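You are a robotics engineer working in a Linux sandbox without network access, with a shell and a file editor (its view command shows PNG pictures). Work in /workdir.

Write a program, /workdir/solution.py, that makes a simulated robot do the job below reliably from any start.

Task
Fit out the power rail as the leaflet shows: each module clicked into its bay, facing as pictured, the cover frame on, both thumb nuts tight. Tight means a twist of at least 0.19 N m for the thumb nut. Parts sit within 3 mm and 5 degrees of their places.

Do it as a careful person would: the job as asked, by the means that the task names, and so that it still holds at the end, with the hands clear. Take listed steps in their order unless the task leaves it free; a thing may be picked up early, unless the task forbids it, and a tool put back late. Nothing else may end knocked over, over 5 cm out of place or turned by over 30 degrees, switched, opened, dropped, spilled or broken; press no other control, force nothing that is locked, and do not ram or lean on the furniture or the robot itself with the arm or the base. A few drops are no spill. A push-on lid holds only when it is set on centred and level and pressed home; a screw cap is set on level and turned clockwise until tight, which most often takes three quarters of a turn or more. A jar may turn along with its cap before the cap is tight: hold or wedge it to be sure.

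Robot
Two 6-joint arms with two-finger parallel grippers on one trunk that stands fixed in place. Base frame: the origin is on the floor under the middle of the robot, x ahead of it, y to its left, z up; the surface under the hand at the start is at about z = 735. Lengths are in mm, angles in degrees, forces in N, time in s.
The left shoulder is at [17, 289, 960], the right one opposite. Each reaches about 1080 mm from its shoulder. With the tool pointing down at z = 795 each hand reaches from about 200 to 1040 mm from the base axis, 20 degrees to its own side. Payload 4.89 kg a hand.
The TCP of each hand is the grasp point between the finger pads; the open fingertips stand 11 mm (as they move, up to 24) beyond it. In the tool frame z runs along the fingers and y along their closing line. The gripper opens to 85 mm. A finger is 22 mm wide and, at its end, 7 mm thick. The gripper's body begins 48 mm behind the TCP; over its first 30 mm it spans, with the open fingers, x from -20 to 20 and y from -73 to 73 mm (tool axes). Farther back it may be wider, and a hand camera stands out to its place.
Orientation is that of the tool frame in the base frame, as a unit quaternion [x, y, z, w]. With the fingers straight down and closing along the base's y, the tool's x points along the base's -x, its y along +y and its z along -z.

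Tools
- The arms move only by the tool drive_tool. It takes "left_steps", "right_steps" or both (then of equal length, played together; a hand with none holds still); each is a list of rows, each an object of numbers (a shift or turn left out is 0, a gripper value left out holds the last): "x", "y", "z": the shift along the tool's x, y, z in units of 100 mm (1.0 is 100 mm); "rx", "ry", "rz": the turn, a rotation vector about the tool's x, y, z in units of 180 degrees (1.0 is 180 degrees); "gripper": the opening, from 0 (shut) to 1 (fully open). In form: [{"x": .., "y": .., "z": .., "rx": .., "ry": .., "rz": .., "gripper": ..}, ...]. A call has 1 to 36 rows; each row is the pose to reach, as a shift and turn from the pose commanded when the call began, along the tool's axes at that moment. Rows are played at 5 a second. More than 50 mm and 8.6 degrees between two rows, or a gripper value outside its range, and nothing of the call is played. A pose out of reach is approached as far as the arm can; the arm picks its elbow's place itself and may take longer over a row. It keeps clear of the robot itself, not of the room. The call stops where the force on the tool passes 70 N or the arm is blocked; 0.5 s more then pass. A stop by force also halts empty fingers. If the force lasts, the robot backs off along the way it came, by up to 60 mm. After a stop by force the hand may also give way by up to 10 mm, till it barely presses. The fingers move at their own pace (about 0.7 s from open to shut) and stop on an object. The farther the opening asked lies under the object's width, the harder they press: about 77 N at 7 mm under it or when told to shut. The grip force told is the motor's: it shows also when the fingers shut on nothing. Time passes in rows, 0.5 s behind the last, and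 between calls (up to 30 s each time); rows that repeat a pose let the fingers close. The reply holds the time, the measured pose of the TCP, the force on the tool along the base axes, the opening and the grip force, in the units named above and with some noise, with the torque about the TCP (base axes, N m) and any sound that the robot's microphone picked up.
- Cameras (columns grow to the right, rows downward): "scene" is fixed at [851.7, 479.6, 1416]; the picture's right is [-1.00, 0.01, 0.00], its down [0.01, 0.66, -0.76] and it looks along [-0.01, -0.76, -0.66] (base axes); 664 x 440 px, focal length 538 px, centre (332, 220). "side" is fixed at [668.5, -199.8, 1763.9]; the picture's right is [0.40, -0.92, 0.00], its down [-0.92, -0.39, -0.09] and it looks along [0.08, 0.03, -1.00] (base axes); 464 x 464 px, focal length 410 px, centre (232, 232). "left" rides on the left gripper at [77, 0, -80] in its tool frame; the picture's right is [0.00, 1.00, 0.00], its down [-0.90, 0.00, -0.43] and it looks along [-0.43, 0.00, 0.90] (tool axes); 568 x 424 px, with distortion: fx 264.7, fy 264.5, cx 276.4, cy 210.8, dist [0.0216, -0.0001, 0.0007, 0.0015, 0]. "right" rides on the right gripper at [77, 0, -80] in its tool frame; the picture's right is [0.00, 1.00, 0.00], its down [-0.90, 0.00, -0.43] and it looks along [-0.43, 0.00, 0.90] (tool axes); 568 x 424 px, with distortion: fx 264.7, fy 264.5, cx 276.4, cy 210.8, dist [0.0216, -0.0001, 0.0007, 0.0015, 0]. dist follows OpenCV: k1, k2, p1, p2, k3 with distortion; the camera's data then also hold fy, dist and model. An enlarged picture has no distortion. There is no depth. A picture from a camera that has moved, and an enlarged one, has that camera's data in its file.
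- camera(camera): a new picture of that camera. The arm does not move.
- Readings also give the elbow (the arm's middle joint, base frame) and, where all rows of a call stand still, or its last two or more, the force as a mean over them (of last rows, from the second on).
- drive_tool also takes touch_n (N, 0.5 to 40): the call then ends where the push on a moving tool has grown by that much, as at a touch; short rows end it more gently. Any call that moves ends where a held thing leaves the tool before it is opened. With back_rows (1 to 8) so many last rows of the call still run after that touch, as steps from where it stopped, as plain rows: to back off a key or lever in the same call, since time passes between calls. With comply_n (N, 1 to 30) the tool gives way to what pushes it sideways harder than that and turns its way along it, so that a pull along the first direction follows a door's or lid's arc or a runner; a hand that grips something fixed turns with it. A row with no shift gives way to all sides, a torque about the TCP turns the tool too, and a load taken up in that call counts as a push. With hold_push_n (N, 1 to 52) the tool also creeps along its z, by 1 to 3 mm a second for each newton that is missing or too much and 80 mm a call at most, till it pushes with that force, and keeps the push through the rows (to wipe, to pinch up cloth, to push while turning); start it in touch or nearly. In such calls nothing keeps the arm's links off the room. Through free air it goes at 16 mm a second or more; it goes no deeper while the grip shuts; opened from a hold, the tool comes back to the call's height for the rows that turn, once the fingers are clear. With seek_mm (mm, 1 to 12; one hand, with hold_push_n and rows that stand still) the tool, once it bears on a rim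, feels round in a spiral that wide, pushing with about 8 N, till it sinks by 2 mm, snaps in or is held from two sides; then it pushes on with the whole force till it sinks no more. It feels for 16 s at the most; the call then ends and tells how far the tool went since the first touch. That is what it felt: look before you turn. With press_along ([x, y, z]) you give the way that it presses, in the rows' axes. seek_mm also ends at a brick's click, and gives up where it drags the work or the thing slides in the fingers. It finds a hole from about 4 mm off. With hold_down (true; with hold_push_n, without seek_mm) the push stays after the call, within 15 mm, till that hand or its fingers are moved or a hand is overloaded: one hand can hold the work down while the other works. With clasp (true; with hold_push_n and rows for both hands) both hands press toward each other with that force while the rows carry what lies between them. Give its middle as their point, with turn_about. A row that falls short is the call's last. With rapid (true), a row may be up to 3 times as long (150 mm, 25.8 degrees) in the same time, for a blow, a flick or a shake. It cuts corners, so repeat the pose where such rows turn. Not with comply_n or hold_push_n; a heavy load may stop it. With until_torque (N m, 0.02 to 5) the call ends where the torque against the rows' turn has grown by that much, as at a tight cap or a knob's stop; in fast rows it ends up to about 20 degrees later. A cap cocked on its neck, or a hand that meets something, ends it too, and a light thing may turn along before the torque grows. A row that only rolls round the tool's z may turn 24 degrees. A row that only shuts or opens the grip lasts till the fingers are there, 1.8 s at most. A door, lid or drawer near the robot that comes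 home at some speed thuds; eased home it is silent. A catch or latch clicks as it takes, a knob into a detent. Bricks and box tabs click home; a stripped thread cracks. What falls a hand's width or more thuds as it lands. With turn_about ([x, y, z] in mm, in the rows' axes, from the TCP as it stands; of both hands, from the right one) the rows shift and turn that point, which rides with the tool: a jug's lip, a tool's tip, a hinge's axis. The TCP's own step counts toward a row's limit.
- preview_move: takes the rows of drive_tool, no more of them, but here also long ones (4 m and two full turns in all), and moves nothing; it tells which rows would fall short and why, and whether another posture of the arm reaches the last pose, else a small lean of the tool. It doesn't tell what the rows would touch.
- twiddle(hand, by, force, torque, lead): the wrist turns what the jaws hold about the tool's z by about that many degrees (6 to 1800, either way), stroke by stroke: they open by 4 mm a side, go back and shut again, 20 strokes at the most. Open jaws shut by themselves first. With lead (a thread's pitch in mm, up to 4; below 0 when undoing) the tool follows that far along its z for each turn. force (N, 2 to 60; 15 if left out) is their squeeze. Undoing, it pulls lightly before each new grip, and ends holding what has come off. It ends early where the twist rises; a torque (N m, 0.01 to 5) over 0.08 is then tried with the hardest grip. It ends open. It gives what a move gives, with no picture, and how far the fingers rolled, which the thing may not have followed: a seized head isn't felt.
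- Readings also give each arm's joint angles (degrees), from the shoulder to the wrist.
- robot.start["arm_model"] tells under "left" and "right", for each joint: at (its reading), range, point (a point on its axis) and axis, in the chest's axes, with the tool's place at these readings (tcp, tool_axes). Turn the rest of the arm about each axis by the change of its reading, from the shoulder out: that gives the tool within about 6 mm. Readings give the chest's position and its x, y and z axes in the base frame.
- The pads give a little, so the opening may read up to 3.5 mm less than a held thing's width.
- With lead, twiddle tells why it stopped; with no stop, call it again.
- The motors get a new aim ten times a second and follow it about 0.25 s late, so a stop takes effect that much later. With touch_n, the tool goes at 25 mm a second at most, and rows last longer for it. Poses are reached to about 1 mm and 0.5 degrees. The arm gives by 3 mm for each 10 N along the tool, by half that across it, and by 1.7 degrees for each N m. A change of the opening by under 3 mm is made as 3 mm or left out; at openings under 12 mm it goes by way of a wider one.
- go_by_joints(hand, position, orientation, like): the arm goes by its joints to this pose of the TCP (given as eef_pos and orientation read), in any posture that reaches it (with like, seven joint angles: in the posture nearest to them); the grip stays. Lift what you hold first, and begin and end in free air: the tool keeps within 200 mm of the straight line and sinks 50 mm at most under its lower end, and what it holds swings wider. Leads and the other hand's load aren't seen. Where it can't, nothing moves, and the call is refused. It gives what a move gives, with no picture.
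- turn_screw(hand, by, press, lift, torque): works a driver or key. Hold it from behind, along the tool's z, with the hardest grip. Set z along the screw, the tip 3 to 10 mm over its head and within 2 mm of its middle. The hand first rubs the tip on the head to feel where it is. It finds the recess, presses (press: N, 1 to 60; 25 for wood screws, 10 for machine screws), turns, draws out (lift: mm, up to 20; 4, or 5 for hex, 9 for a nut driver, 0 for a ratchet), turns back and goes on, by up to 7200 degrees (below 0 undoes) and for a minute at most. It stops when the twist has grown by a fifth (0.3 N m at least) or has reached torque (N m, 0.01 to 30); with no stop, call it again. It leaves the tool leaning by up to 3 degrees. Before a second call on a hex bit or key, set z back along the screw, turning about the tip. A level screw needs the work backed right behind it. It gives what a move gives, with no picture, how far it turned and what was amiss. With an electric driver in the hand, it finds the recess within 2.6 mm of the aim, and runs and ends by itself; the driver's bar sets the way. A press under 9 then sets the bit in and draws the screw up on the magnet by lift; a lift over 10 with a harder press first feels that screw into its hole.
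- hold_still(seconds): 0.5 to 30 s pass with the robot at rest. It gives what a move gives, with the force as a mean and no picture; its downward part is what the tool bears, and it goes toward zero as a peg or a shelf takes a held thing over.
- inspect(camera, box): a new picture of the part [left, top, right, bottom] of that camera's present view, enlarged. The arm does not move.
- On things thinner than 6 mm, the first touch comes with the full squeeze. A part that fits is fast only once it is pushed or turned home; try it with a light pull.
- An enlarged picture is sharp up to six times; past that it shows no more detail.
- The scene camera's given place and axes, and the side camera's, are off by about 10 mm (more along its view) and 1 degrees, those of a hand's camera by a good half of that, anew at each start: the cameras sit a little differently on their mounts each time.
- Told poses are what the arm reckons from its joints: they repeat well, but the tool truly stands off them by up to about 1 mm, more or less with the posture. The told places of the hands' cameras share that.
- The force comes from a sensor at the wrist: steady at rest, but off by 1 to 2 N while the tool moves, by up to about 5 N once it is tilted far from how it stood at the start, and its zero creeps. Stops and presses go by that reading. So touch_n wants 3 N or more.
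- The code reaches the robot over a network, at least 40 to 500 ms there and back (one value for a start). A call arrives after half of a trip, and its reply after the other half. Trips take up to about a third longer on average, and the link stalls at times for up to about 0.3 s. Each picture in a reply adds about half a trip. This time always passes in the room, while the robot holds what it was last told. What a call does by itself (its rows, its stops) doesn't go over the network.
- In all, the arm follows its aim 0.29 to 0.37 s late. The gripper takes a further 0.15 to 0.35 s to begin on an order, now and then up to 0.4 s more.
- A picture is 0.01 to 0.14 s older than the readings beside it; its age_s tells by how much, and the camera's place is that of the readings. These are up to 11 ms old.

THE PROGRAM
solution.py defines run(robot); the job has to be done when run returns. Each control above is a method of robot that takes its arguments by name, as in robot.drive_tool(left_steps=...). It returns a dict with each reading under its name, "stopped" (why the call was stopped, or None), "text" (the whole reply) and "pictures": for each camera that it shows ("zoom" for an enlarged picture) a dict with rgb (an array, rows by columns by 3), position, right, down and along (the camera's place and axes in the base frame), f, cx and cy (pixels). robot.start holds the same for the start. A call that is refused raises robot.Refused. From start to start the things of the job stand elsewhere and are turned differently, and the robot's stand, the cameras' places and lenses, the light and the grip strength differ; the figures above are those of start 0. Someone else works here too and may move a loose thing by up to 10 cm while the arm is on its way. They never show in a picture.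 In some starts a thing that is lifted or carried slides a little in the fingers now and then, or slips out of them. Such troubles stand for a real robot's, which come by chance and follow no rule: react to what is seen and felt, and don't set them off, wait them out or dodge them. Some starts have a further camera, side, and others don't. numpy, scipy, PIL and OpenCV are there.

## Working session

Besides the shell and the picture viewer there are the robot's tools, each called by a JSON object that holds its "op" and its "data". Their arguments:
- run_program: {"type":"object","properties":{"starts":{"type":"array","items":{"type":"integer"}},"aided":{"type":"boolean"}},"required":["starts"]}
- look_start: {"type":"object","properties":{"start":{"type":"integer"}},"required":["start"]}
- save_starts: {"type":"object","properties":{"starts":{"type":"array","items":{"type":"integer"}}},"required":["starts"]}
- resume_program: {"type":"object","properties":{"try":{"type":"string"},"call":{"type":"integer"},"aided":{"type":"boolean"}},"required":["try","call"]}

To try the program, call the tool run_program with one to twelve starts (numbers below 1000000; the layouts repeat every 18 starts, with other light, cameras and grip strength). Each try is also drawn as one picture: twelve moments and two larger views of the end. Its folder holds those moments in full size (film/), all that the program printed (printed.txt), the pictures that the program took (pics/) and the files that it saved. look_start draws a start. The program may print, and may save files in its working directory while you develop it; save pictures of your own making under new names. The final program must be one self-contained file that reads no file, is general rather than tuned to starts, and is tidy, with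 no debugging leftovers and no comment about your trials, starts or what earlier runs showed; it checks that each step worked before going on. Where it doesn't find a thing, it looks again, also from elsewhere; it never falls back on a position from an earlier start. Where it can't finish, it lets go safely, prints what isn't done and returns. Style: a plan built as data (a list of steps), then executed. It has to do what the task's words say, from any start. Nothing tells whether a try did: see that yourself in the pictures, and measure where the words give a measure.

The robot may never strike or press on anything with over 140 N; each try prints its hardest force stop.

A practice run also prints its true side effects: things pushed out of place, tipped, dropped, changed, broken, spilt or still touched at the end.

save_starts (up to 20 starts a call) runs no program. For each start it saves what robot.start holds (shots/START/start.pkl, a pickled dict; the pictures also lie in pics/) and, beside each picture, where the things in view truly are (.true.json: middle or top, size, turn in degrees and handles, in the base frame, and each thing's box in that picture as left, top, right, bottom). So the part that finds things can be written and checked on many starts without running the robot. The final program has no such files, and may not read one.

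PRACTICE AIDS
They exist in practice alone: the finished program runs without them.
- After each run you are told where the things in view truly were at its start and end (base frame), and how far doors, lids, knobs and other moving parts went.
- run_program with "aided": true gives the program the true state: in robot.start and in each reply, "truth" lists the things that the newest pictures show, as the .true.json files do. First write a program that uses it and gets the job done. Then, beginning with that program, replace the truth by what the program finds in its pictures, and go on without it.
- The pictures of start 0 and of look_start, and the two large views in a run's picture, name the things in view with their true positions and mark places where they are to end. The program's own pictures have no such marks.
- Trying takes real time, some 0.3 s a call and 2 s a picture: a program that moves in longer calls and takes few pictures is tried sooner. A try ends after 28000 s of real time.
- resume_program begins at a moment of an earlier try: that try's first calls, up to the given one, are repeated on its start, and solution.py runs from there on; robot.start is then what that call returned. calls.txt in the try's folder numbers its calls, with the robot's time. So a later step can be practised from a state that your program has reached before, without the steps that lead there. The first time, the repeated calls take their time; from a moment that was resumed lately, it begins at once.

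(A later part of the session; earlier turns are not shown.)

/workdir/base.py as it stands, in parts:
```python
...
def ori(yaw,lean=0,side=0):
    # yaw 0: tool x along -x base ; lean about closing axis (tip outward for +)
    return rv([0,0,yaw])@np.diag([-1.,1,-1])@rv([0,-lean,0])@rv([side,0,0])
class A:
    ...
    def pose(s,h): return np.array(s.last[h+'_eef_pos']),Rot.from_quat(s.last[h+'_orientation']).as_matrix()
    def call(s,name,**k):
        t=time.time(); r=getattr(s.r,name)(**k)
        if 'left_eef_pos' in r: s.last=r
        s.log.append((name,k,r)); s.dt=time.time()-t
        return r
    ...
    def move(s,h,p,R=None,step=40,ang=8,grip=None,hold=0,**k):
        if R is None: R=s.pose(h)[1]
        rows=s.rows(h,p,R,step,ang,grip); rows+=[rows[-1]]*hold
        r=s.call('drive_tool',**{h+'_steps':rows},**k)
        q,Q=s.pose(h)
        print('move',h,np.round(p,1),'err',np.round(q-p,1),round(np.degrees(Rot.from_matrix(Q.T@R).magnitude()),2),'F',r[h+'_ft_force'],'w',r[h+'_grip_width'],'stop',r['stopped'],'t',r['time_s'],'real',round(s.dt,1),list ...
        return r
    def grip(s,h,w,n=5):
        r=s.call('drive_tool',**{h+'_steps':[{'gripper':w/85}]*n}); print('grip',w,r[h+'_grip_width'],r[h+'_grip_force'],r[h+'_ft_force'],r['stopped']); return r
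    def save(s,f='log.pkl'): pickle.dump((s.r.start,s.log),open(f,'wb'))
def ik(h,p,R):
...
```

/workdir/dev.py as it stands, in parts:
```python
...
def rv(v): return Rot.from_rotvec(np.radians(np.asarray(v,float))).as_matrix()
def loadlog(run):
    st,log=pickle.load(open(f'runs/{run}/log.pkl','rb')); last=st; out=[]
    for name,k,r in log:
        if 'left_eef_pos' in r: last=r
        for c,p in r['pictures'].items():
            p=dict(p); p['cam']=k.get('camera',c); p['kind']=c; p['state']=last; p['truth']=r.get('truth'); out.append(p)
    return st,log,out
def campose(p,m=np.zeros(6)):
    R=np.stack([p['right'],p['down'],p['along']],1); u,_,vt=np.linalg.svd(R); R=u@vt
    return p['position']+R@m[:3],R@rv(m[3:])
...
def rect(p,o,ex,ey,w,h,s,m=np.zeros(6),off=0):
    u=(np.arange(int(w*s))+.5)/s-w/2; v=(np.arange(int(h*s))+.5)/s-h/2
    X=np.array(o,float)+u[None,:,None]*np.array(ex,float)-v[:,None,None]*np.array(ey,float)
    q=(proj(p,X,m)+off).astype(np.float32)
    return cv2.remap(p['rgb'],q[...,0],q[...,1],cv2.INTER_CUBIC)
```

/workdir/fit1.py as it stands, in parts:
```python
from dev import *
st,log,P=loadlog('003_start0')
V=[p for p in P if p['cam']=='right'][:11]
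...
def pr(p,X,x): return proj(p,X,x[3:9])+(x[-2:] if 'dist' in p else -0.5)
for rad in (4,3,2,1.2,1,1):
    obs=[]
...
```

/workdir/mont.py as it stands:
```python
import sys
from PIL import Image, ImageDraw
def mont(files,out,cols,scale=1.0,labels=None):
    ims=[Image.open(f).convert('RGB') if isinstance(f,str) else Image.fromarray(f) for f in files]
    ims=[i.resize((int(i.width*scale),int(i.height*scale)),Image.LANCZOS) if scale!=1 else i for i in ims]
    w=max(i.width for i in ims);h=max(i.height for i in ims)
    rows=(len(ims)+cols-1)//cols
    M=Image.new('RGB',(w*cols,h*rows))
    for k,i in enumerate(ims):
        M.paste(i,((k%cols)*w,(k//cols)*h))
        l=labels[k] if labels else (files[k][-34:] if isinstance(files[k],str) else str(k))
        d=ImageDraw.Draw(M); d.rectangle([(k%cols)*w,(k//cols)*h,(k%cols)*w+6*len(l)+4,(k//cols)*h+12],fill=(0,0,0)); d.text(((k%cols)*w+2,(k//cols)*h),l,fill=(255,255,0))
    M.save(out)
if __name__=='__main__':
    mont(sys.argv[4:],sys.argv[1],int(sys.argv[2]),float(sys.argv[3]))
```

View /workdir/v/a.png

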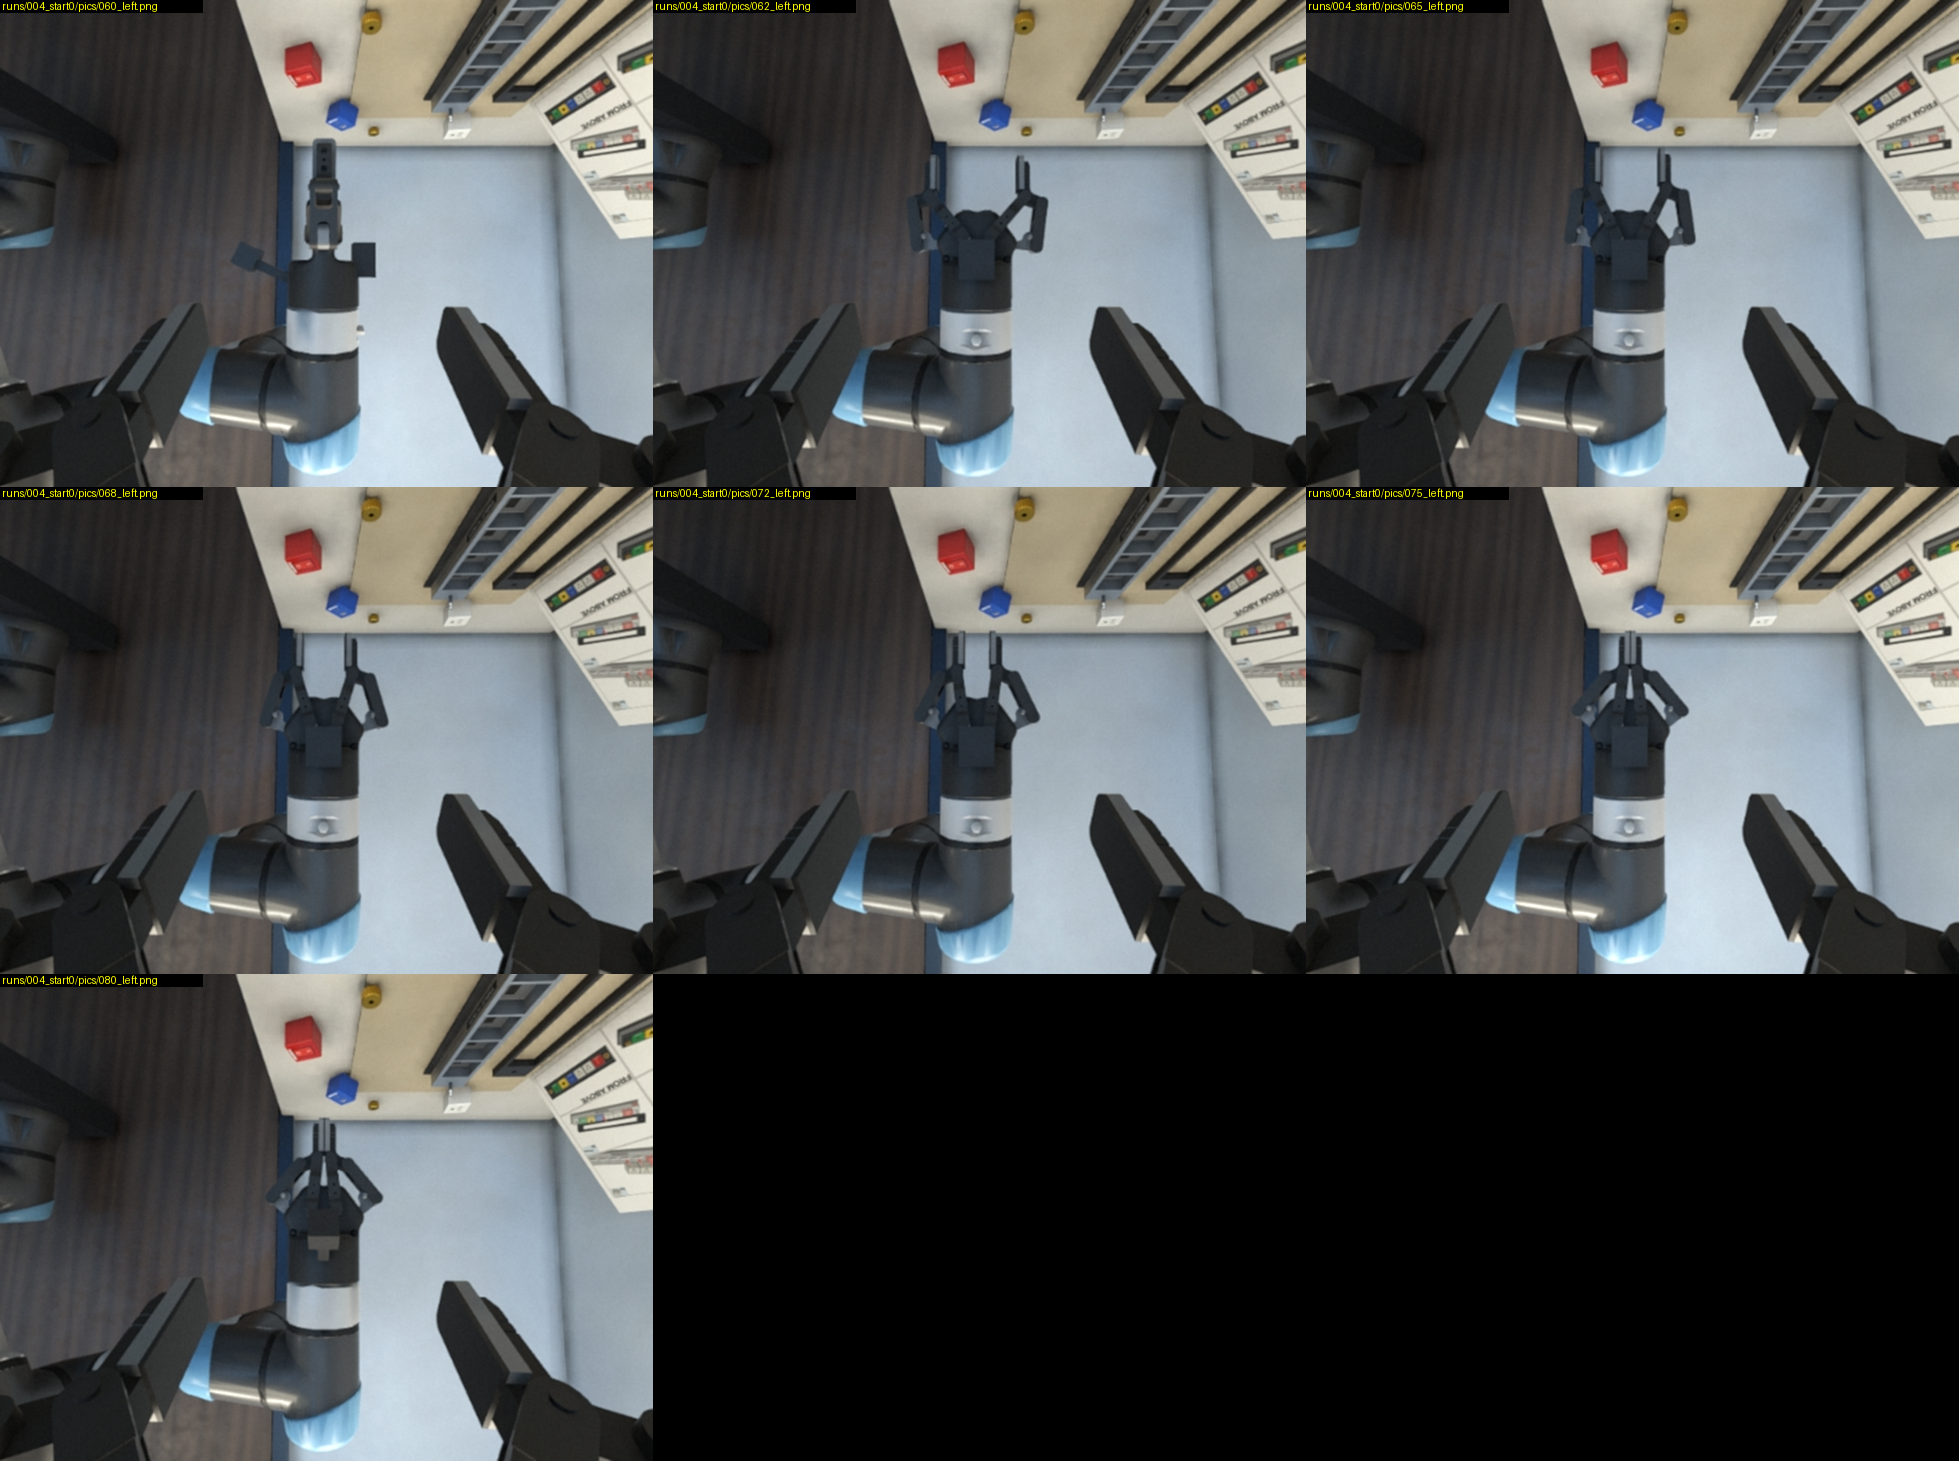

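View /workdir/v/b.png

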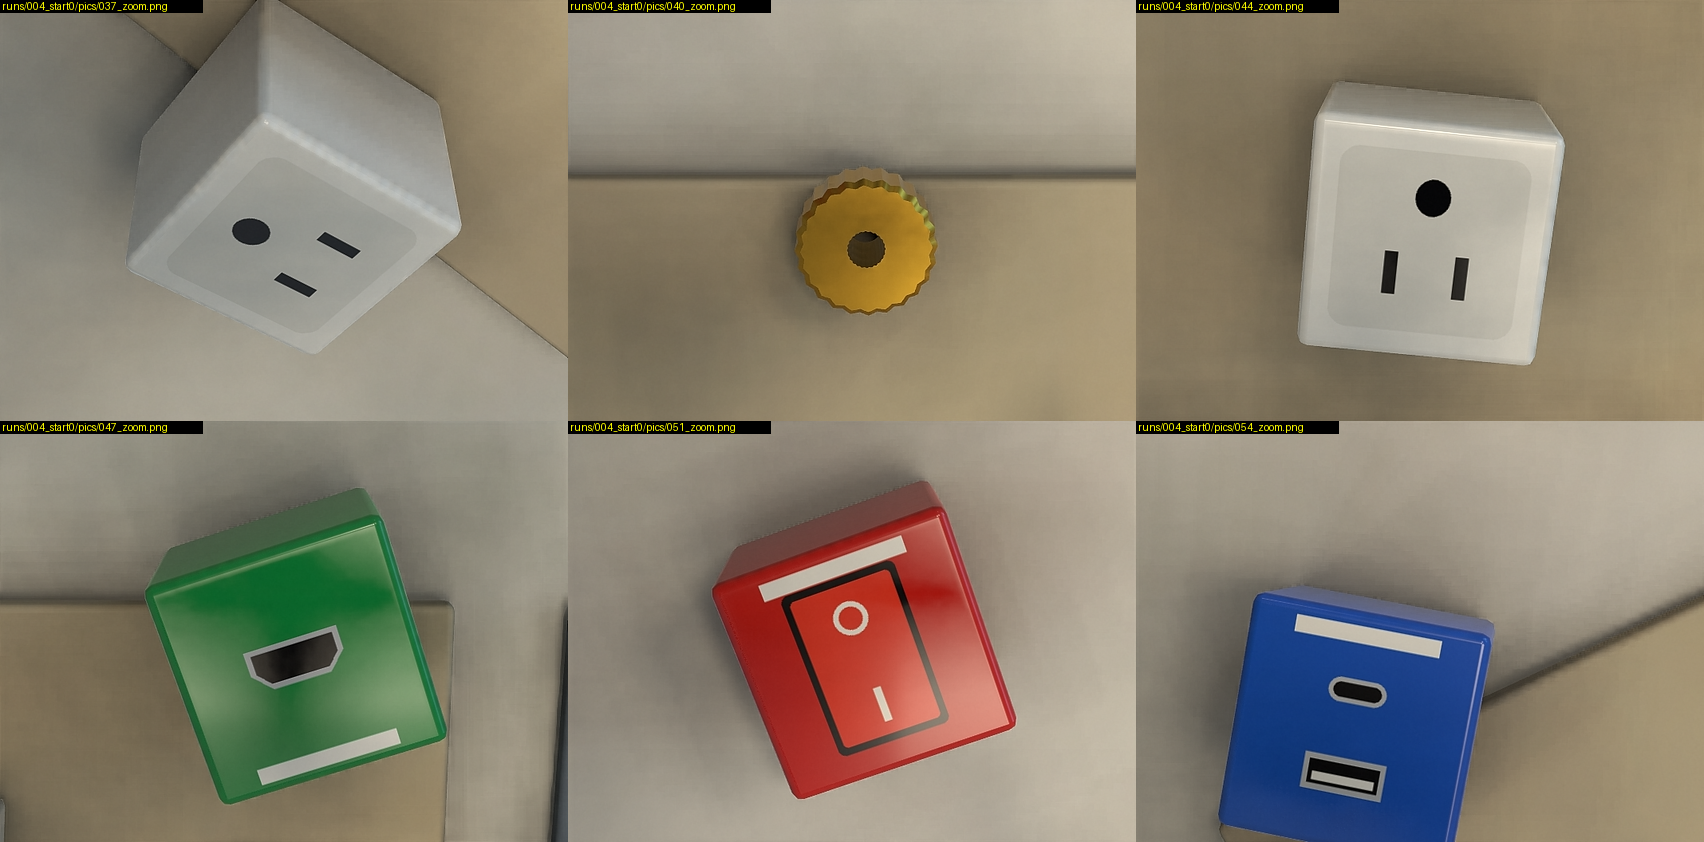

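```bash
cd /workdir; sed -i "s/003_start0/004_start0/; s/\[:11\]/[:13]/" fit1.py; sed -i 's/for rad in (4,3,2,1.2,1,1)/for rad in (5,4,3,3,2,1.2,1,1,1)/' fit1.py; python3 fit1.py; python3 - <<'E'
from dev import *
st,log,P=loadlog('004_start0')
for p in P[:14]:
    if p['cam']=='right':
        s=p['state']; Rt=Rot.from_quat(s['right_orientation']).as_matrix(); c,R=campose(p)
        print(p['kind'],np.round(Rt.T@(c-s['right_eef_pos']),1),np.round(np.degrees(Rot.from_matrix(Rt.T@R).as_rotvec()),2),s['chest position'])
E
grep -A0 "^move" runs/004_start0/printed.txt | head -14 | cut -c1-110
```

```text
[-0.14  1.1  -0.05 -3.63 -9.1   0.47 -0.25  1.23  0.14] {'pitch': 48.99, 'sl': 31.46, 'sw': 12.6, 'zf': 752.41, 'bay': 45.0, 'bayw': 45.0, 'zt': 775.0, 'L': 352.0, 'W': 58.0, 'zb': 755.43, 'BL': 359.95, 'BW': 82.15} [ 2.31873165 -7.75507386] 0.48354004820405794 734
[ -0.75   0.11   0.51  -3.02 -12.35  -1.71  -1.37   1.18  -0.59] {'pitch': 48.21, 'sl': 31.37, 'sw': 12.5, 'zf': 758.23, 'bay': 45.0, 'bayw': 45.0, 'zt': 775.0, 'L': 352.0, 'W': 58.0, 'zb': 756.51, 'BL': 359.96, 'BW': 83.19} [ 3.40696354 -6.23578726] 0.5742299275472226 851
[ -0.26  -0.32   0.07  -2.7  -12.9    1.97  -1.09   0.35  -0.12] {'pitch': 47.99, 'sl': 29.95, 'sw': 12.09, 'zf': 755.67, 'bay': 45.0, 'bayw': 45.0, 'zt': 775.0, 'L': 352.0, 'W': 58.0, 'zb': 749.8, 'BL': 359.99, 'BW': 84.06} [-0.39420779 -4.09279319] 0.26184504625136434 1345
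[-0.37 -0.33  0.09 -2.64 -5.77  1.22  0.12  0.31 -0.16] {'pitch': 48.06, 'sl': 29.81, 'sw': 11.88, 'zf': 755.95, 'bay': 45.0, 'bayw': 45.0, 'zt': 775.0, 'L': 352.0, 'W': 58.0, 'zb': 747.95, 'BL': 360.05, 'BW': 84.29} [-0.43274615 -0.24738076] 0.10618440412004068 1500
[-0.38 -0.27  0.07 -2.64 -5.52  0.97 -0.03  0.32 -0.13] {'pitch': 48.04, 'sl': 29.84, 'sw': 11.88, 'zf': 756.14, 'bay': 45.1, 'bayw': 45.24, 'zt': 775.6, 'L': 352.27, 'W': 58.14, 'zb': 748.01, 'BL': 360.05, 'BW': 84.36} [-0.40783565  0.69057484] 0.13934295498911442 3910
[-0.38 -0.27  0.06 -2.61 -5.52  0.97 -0.    0.31 -0.13] {'pitch': 48.04, 'sl': 29.84, 'sw': 11.88, 'zf': 756.12, 'bay': 45.13, 'bayw': 45.23, 'zt': 775.59, 'L': 352.43, 'W': 58.14, 'zb': 747.96, 'BL': 360.03, 'BW': 84.35} [-0.41687886  0.59511755] 0.1280126440639206 3990
[-0.37 -0.26  0.06 -2.61 -5.54  1.    0.01  0.3  -0.12] {'pitch': 48.04, 'sl': 29.84, 'sw': 11.88, 'zf': 756.09, 'bay': 45.11, 'bayw': 45.23, 'zt': 775.56, 'L': 352.5, 'W': 58.14, 'zb': 747.88, 'BL': 360.01, 'BW': 84.35} [-0.4478583  0.5337793] 0.14502902597632242 4002
[-0.37 -0.26  0.06 -2.61 -5.54  0.99  0.    0.3  -0.12] {'pitch': 48.05, 'sl': 29.84, 'sw': 11.88, 'zf': 756.09, 'bay': 45.12, 'bayw': 45.23, 'zt': 775.56, 'L': 352.54, 'W': 58.14, 'zb': 747.86, 'BL': 360.01, 'BW': 84.35} [-0.45466826  0.5501585 ] 0.14813029774891018 4000
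[-0.37 -0.26  0.06 -2.61 -5.54  0.98  0.    0.31 -0.12] {'pitch': 48.05, 'sl': 29.84, 'sw': 11.88, 'zf': 756.1, 'bay': 45.12, 'bayw': 45.23, 'zt': 775.57, 'L': 352.54, 'W': 58.14, 'zb': 747.86, 'BL': 360.01, 'BW': 84.35} [-0.44458033  0.55516496] 0.14896078645091756 3999
right 374 [-0.01 -0.01] 0.2
right 350 [-0.2  -0.02] 0.15
right 296 [0.04 0.01] 0.1
right 195 [0.17 0.19] 0.15
right 327 [ 0.12 -0.06] 0.15
right 201 [-0.11 -0.07] 0.1
right 302 [-0.04  0.18] 0.15
right 350 [ 0.03 -0.05] 0.1
right 312 [ 0.1  -0.15] 0.12
right 298 [-0.04  0.27] 0.15
right 295 [0.01 0.02] 0.1
right 337 [ 0.16 -0.02] 0.15
right 346 [-0.09  0.03] 0.15
right [ 77.2  -0.4 -80.8] [-19.98 -19.92  88.43] [-0.0, 0.1, 960.0]
right [ 77.   -0.4 -80.5] [-19.97 -20.02  88.39] [-0.0, 0.1, 960.0]
right [ 77.5  -0.6 -80.9] [-19.96 -19.93  88.43] [-0.0, 0.1, 960.0]
right [ 77.5  -0.2 -80.7] [-19.98 -20.05  88.47] [-0.0, 0.1, 960.0]
right [ 77.2   0.6 -80.6] [-19.86 -19.98  88.53] [-0.0, 0.1, 960.0]
right [ 76.4   1.  -81.1] [-19.89 -19.97  88.53] [-0.0, 0.1, 960.0]
right [ 77.4   0.2 -80.9] [-19.92 -20.    88.41] [-0.0, 0.1, 960.0]
right [ 77.3  -0.2 -80.8] [-19.88 -19.98  88.47] [-0.0, 0.1, 960.0]
right [ 76.8  -0.5 -80.8] [-19.91 -20.04  88.4 ] [-0.0, 0.1, 960.0]
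right [ 77.1  -0.6 -80.7] [-20.08 -19.99  88.38] [-0.0, 0.1, 960.0]
right [ 76.2  -0.3 -80.7] [-20.03 -20.06  88.36] [-0.0, 0.1, 960.0]
right [ 76.8  -0.8 -81. ] [-19.98 -20.05  88.48] [-0.0, 0.1, 960.0]
right [ 77.1   0.2 -80.8] [-19.91 -20.05  88.49] [-0.0, 0.1, 960.0]
right [ 76.8  -0.5 -80.2] [-19.96 -20.05  88.4 ] [-0.0, 0.1, 960.0]
move left [ 560  200 1000] err [0.  0.3 0.2] 0.26 F [-0.9, -0.4, 0.2] w 85.3 stop None t 1.6 real 3.4 [] [9.5,
--
move right [ 877.3 -165.   982.8] err [-0.1 -0.4 -0.3] 0.17 F [-0.3, 0.2, 0.4] w 85.3 stop None t 4.6 real 5.8
--
move right [ 861.9 -165.   906.4] err [-0.2  0.5  0.8] 0.33 F [0.4, 0.1, 0.2] w 85.3 stop None t 6.8 real 4.0 
--
move right [ 922.8 -260.   861. ] err [ 1.  -0.1 -0.4] 0.2 F [-0.7, 0.4, 0.0] w 85.3 stop None t 9.2 real 4.4 
--
move right [ 916.6 -266.4  860.6] err [-0.6  0.1  0.2] 0.29 F [-0.3, -0.6, -0.1] w 85.3 stop None t 12.0 real 
--
move right [ 923.  -269.   860.6] err [-0.1  0.4 -0.3] 0.23 F [-0.7, -0.9, 0.5] w 85.3 stop None t 14.8 real 4
--
move right [ 929.9 -245.8  860.6] err [ 1.  -0.7  0. ] 0.17 F [-0.3, -0.8, -0.5] w 85.3 stop None t 17.9 real 
--
```

```bash
cd /workdir; sed "s/^names=/for p in V:\n    s=p['state']; Rt=Rot.from_quat(s['right_orientation']).as_matrix(); p['position']=s['right_eef_pos']+Rt@[77,0,-80]\nnames=/; s/m0.npy/m1.npy/" fit1.py > fit2.py; python3 fit2.py | tail -14; python3 - <<'E'
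from dev import *
from mont import mont
st,log,P=loadlog('004_start0'); m=np.load('m0.npy')[3:9]
Z=[p for p in P if p['kind']=='zoom']
ims=[]
for p,(c,yaw) in zip(Z,(((975,-420,781),-81),((757,-159,759),0),((811,-27,781),-96),((750,61,781),108),((667,-238,773),-70),((737,-381,778),-125))):
    R=rv([0,0,yaw]); im=rect(p,c,R[:,0],R[:,1],60,60,10,m,-.5).copy()
    for k in range(-25,26,5):
        cv2.line(im,(300+k*10,0),(300+k*10,12),(0,255,255)); cv2.line(im,(0,300+k*10),(12,300+k*10),(0,255,255))
    cv2.rectangle(im,(80,80),(520,520),(0,255,255),1)
    ims.append(im)
mont(ims,'v/a.png',3)
L=[p for p in P if p['cam']=='left']; ims=[]
for p in (L[0],L[1],L[2],L[3],L[4],L[5]):
    s=p['state']; im=rect(p,np.array(s['right_eef_pos'])+[0,0,120],[-1,0,0],[0,0,1],300,360,2,off=-.5).copy()
    for k in range(-140,141,20):
        cv2.line(im,(300+k*2,0),(300+k*2,720),(0,255,255) if k==0 else (90,120,120)); cv2.putText(im,str(k),(290+k*2,710),0,.35,(255,255,0))
    for k in range(-40,301,20):
        cv2.line(im,(0,600-k*2),(600,600-k*2),(0,255,255) if k==0 else (90,120,120)); cv2.putText(im,str(k),(2,600-k*2),0,.4,(255,255,0))
    ims.append((255*(im/255.)**.6).astype(np.uint8))
mont(ims,'v/b.png',3)
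E
```

```text
[ 0.33 -0.01 -0.01 -2.18 -5.48  1.38  0.15  0.26 -0.07] {'pitch': 47.96, 'sl': 29.86, 'sw': 11.87, 'zf': 755.54, 'bay': 45.07, 'bayw': 45.14, 'zt': 774.92, 'L': 351.55, 'W': 58.06, 'zb': 747.18, 'BL': 360.0, 'BW': 84.27} [-0.18662245 -0.56789249] 0.14997174056531903 4006
right 377 [0.01 0.01] 0.15
right 350 [-0.29 -0.11] 0.2
right 297 [-0.06 -0.07] 0.15
right 196 [-0.19  0.06] 0.15
right 326 [ 0.08 -0.11] 0.2
right 202 [0.1  0.17] 0.15
right 301 [-0.02  0.18] 0.15
right 350 [-0.09 -0.03] 0.1
right 316 [ 0.21 -0.02] 0.15
right 297 [-0.11 -0.2 ] 0.15
right 294 [ 0.01 -0.13] 0.15
right 341 [0.06 0.04] 0.15
right 343 [0.19 0.03] 0.15
```

View /workdir/v/a.png

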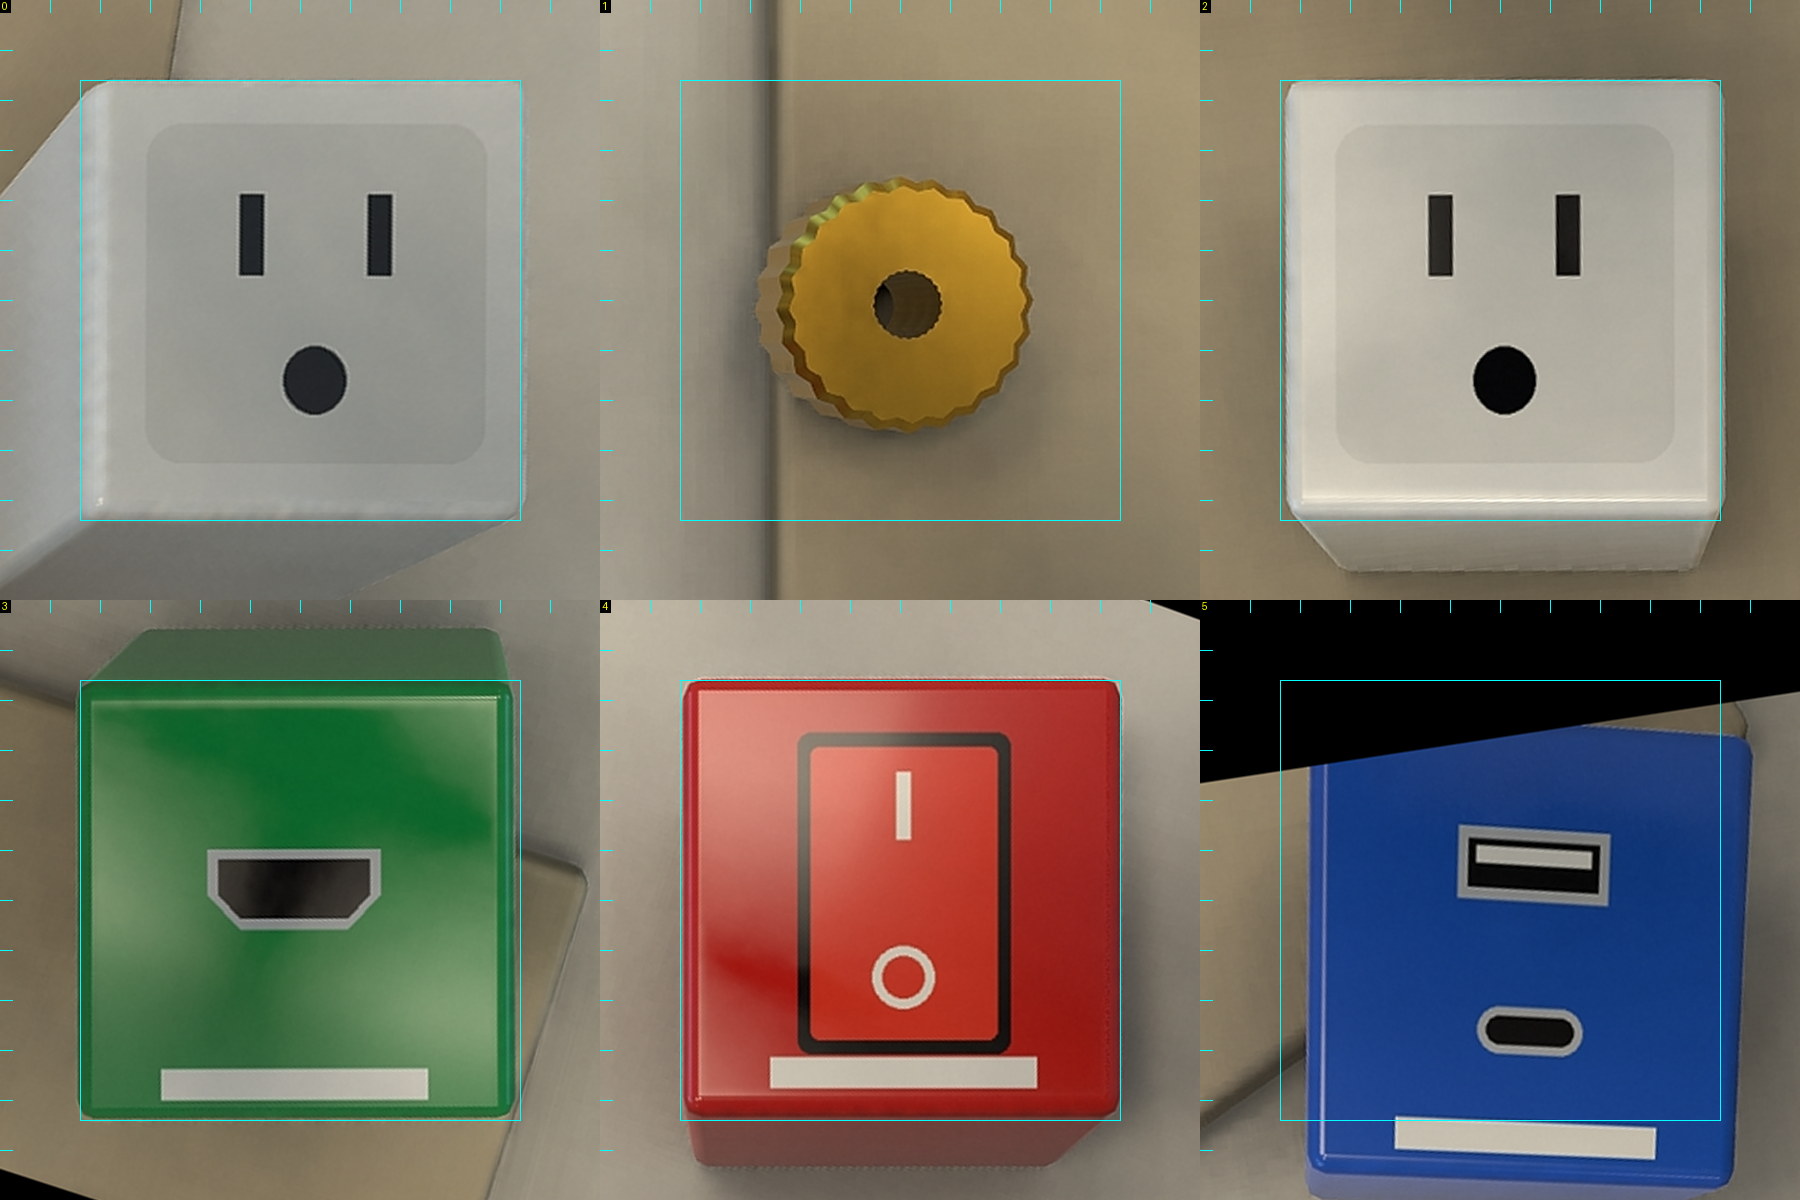

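View /workdir/v/b.png

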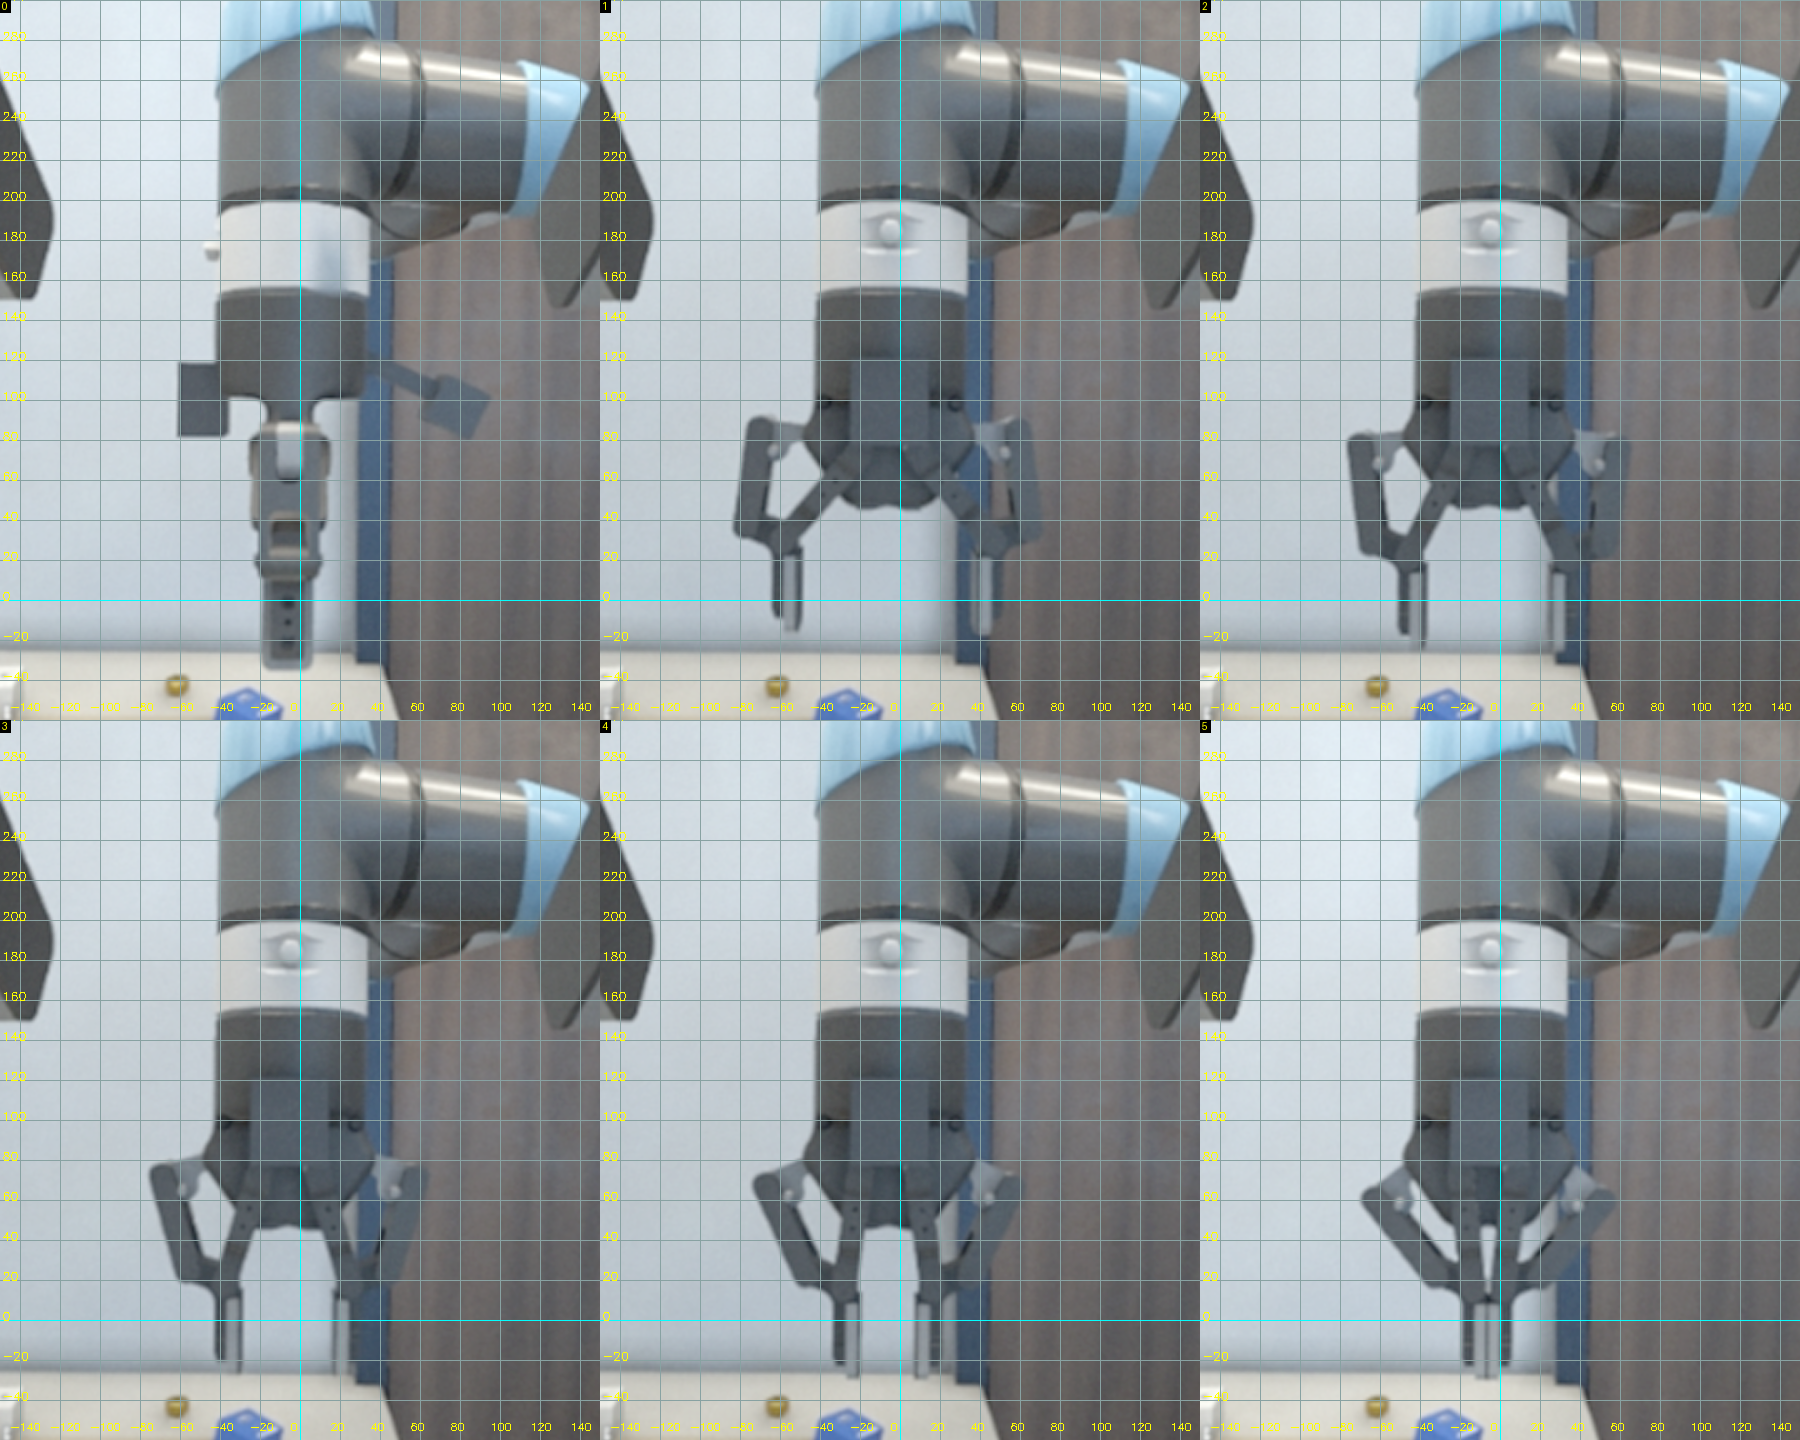

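```bash
cd /workdir; cat >> base.py <<'E'
def go(a,h,p,R,fine=False,**k):
    q=ik(h,p,R)
    if q is None or q[3]<8: print('IK!',p,q)
    r=a.move(h,p,R,hold=2,**k)
    if fine: r=a.move(h,p,R,hold=2)
    return r
def tr(a,cam='scene',names=('module','rail','frame','nut')):
    r=a.call('camera',camera=cam)
    for t in r['truth']:
        if any(n in t['name'] for n in names): print('   T',t['name'],t['centre'],t['yaw'],t['tilt'])
    return r['truth']
def step(a,h,dz,**k):
    R=a.pose(h)[1]; d=R.T@[0,0,-dz]/100
    r=a.call('drive_tool',**{h+'_steps':[dict(x=d[0],y=d[1],z=d[2])]*3},**k)
    print('step',r[h+'_eef_pos'],r[h+'_ft_force'],r[h+'_moment'],r[h+'_grip_width'],r['stopped'],{k:v for k,v in r.items() if 'sound' in k or 'heard' in k}); return r
E
cat > t3.py <<'E'
def run(robot):
    a=A(robot); h='right'
    a.move('left',[560,250,1000],ori(0))
    # red: yaw 11 -> closing along local y
    R=ori(11); go(a,h,[831,-253,850],R,grip=62); go(a,h,[831,-253,789],R,fine=True)
    a.grip(h,0); a.call('camera',camera='right')
    go(a,h,[831,-253,850],R); R=ori(-90)
    go(a,h,[923,-145,835],R,fine=True); a.call('camera',camera='right'); go(a,h,[923,-145,824],R,fine=True); a.call('camera',camera='right')
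    for i in range(16):
        r=step(a,h,3 if i<7 else 1.5)
        if 'click' in r['text']: print(r['text'])
        if r[h+'_ft_force'][2]>55 or r['stopped']: break
    tr(a,names=('red s','rail'))
    step(a,h,-8); a.grip(h,62); go(a,h,[923,-145,850],R); tr(a,'right',names=('red s','rail'))
    # yellow tilted, vertical grasp
    R=ori(129-180); go(a,h,[737,-236,870],R); a.call('camera',camera='right'); a.call('inspect',camera='right',box=[206,158,346,263]);go(a,h,[737,-236,787],R,fine=True)
    a.grip(h,0); a.call('camera',camera='right'); tr(a,names=('yellow',))
    go(a,h,[737,-236,850],R);tr(a,names=('yellow',)); go(a,h,[800,-330,850],ori(0)); r=a.move(h,[800,-330,780],touch_n=5);a.grip(h,62); go(a,h,[800,-330,870],ori(0,-10)); tr(a,'right',names=('yellow',)); a.call('inspect',camera='right',box=[206,158,346,263])
    # blue with an offset of 1.5 mm
    R=ori(-97); go(a,h,[668,-200,870],R); a.call('camera',camera='right'); a.call('inspect',camera='right',box=[206,158,346,263]); go(a,h,[668,-200,781],R,fine=True)
    a.grip(h,0); go(a,h,[668,-200,850],R); R=ori(-90)
    go(a,h,[923,-289+1.5,835],R); go(a,h,[923,-289+1.5,824],R,fine=True)
    for i in range(16):
        r=step(a,h,2)
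        if 'click' in r['text']: print(r['text'][-200:])
        if r[h+'_ft_force'][2]>25 or r['stopped']: break
    tr(a,names=('blue','rail'))
    step(a,h,-6)
    r=a.call('drive_tool',right_steps=[{}]*5,hold_push_n=45,seek_mm=3); print(r['text'])
    tr(a,names=('blue','rail'))
    a.save()
E
cat base.py t3.py > solution.py
```

```text
(no output)
```

{"op": "run_program", "data": {"starts": [4], "aided": true}}

```text
start 4: the program ran to its end; ended at 104 s after 72 calls; force stops 0; side effects: rail module3 is still touched; picture: runs/005_start4/film.png
truly, at the start (base frame, mm): power rail middle [923.0, -265.0, 772.0], turned -90.0 degrees; cover frame middle [1033.0, -265.0, 750.0], turned -90.0 degrees; red switch module middle [831.0, -253.0, 762.0], turned 11.0 degrees; white outlet module middle [796.0, -30.0, 762.0], turned 35.0 degrees; white outlet module middle [928.0, -562.0, 754.0], turned -127.0 degrees; blue charger module middle [668.0, -200.0, 754.0], turned -97.0 degrees; yellow network module middle [737.0, -236.0, 760.0], turned 129.0 degrees; green video module middle [990.0, -30.0, 762.0], turned -29.0 degrees; thumb nut middle [673.0, -141.0, 743.0], turned 72.0 degrees; thumb nut middle [724.0, -479.0, 743.0], turned -78.0 degrees; red porch middle [788.0, 62.0, 761.0], turned -90.0 degrees; mast middle [783.0, 133.0, 768.0], turned 0.0 degrees; site sign middle [818.0, 195.0, 762.0], turned -90.0 degrees; model tree middle [818.0, 265.0, 769.0], turned -90.0 degrees; white roof middle [856.0, 133.0, 748.0], turned -90.0 degrees; green roof middle [866.0, 52.0, 748.0], turned -90.0 degrees
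truly, at the end (base frame, mm): power rail middle [924.0, -265.0, 772.0], turned -90.0 degrees; cover frame middle [1033.0, -265.0, 750.0], turned -90.0 degrees; red switch module middle [924.0, -145.0, 774.0], turned -90.0 degrees; white outlet module middle [796.0, -30.0, 762.0], turned 35.0 degrees; white outlet module middle [928.0, -562.0, 754.0], turned -127.0 degrees; blue charger module middle [924.0, -289.0, 774.0], turned -90.0 degrees; yellow network module middle [710.0, -284.0, 757.0], turned 154.0 degrees; green video module middle [990.0, -30.0, 762.0], turned -29.0 degrees; thumb nut middle [673.0, -141.0, 743.0], turned 72.0 degrees; thumb nut middle [724.0, -479.0, 743.0], turned -78.0 degrees; beige work board middle [918.0, -265.0, 739.0], turned -90.0 degrees; power rail leaflet middle [1189.0, -265.0, 868.0], turned -90.0 degrees; model tree middle [818.0, 265.0, 769.0], turned -90.0 degrees; model tree middle [818.0, 320.0, 769.0], turned -90.0 degrees; green roof middle [866.0, 52.0, 748.0], turned -90.0 degrees; site sign middle [818.0, 195.0, 762.0], turned -90.0 degrees
6  1.6 -0.4] 0.23 F [0.4, 0.0, -0.3] w 44.1 stop None t 82.9 real 7.9 [] [0.0, 63.1, 0.0, 38.0, 101.1, 90.1, 89.8]
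move right [ 923.  -287.5  824. ] err [0.3 0.1 0.2] 0.4 F [-0.2, 0.1, -0.3] w 44.1 stop None t 84.3 real 4.8 [] [-0.2, 63.2, 0.0, 39.5, 102.9, 89.7, 89.6]
move right [ 923.  -287.5  824. ] err [0.3 0.3 0.1] 0.2 F [0.1, -0.3, -0.2] w 44.1 stop None t 85.7 real 4.9 [] [-0.1, 63.5, 0.0, 38.7, 102.1, 90.1, 89.7]
step [923.4, -287.4, 823.5] [-0.9, -0.4, 3.1] [0.07, -0.01, 0.01] 44.1 None {}
step [923.4, -287.5, 823.5] [-1.9, -0.9, 5.8] [0.15, -0.03, 0.02] 44.1 None {}
step [923.4, -287.5, 823.4] [-1.9, -1.1, 8.5] [0.22, 0.08, 0.0] 44.1 None {}
step [923.4, -287.6, 823.4] [-2.7, -1.0, 11.8] [0.24, 0.09, 0.02] 44.1 None {}
step [923.4, -287.6, 823.4] [-1.6, -2.5, 15.4] [0.3, 0.09, 0.04] 44.1 None {}
step [923.5, -287.7, 823.3] [-2.4, -2.4, 19.1] [0.31, 0.15, 0.06] 44.1 None {}
step [923.5, -287.7, 823.3] [-2.5, -2.4, 22.0] [0.36, 0.33, 0.03] 44.1 None {}
step [923.6, -287.8, 823.2] [-3.1, -2.7, 25.3] [0.45, 0.34, 0.03] 44.1 None {}
   T power rail [923.0, -265.0, 772.0] -90.0 0
   T blue charger module [923.0, -287.0, 794.0] -90.0 1
   T power rail leaflet [1189.0, -265.0, 868.0] -90.0 0
step [923.6, -287.6, 823.3] [-1.6, -2.1, 16.0] [0.32, 0.16, 0.05] 44.1 None {}
time_s: 103.4
left_eef_pos: [559.9, 250.1, 1000.2]
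left_orientation: [0.0, 1.0, 0.0, 0.0]
left_ft_force: [-0.2, 0.2, 0.1]
left_mean force: [-0.01, -0.05, -0.07]
left_moment: [-0.03, -0.03, 0.01]
left_grip_width: 85.3
left_grip_force: 0.0
left_joint angles: [4.1, 6.1, 0.0, 104.9, 111.0, 90.0, 4.1]
left_elbow: [104.0, 410.0, 1383.1]
right_eef_pos: [923.7, -289.1, 803.2]
right_orientation: [0.709, 0.705, -0.004, 0.008]
right_ft_force: [-5.9, -0.1, 4.4]
right_mean force: [-0.9, 0.34, 16.32]
right_moment: [-0.03, 0.02, -0.01]
right_grip_width: 44.1
right_grip_force: 66.1
right_joint angles: [0.0, 64.4, 0.0, 40.2, 104.9, 90.9, 90.3]
right_elbow: [442.9, -412.8, 1142.9]
right joints allow a turn about the tool's z of: [80.0, -260.0]
the right tool went since the first touch: [0.2, -1.6, -20.2]
chest position: [-0.5, 0.2, 960.0]
chest axes: [[1.0, 0.0, 0.0003], [0.0, 1.0, -0.0001], [-0.0003, 0.0001, 1.0]]
heard: snap
stopped in row 5 (right hand): it sank and bears again, or is held from two sides; the commanded pose is now the measured one
   T power rail [924.0, -265.0, 772.0] -90.0 0
   T blue charger module [924.0, -289.0, 774.0] -90.0 0
   T power rail leaflet [1189.0, -265.0, 868.0] -90.0 0
```

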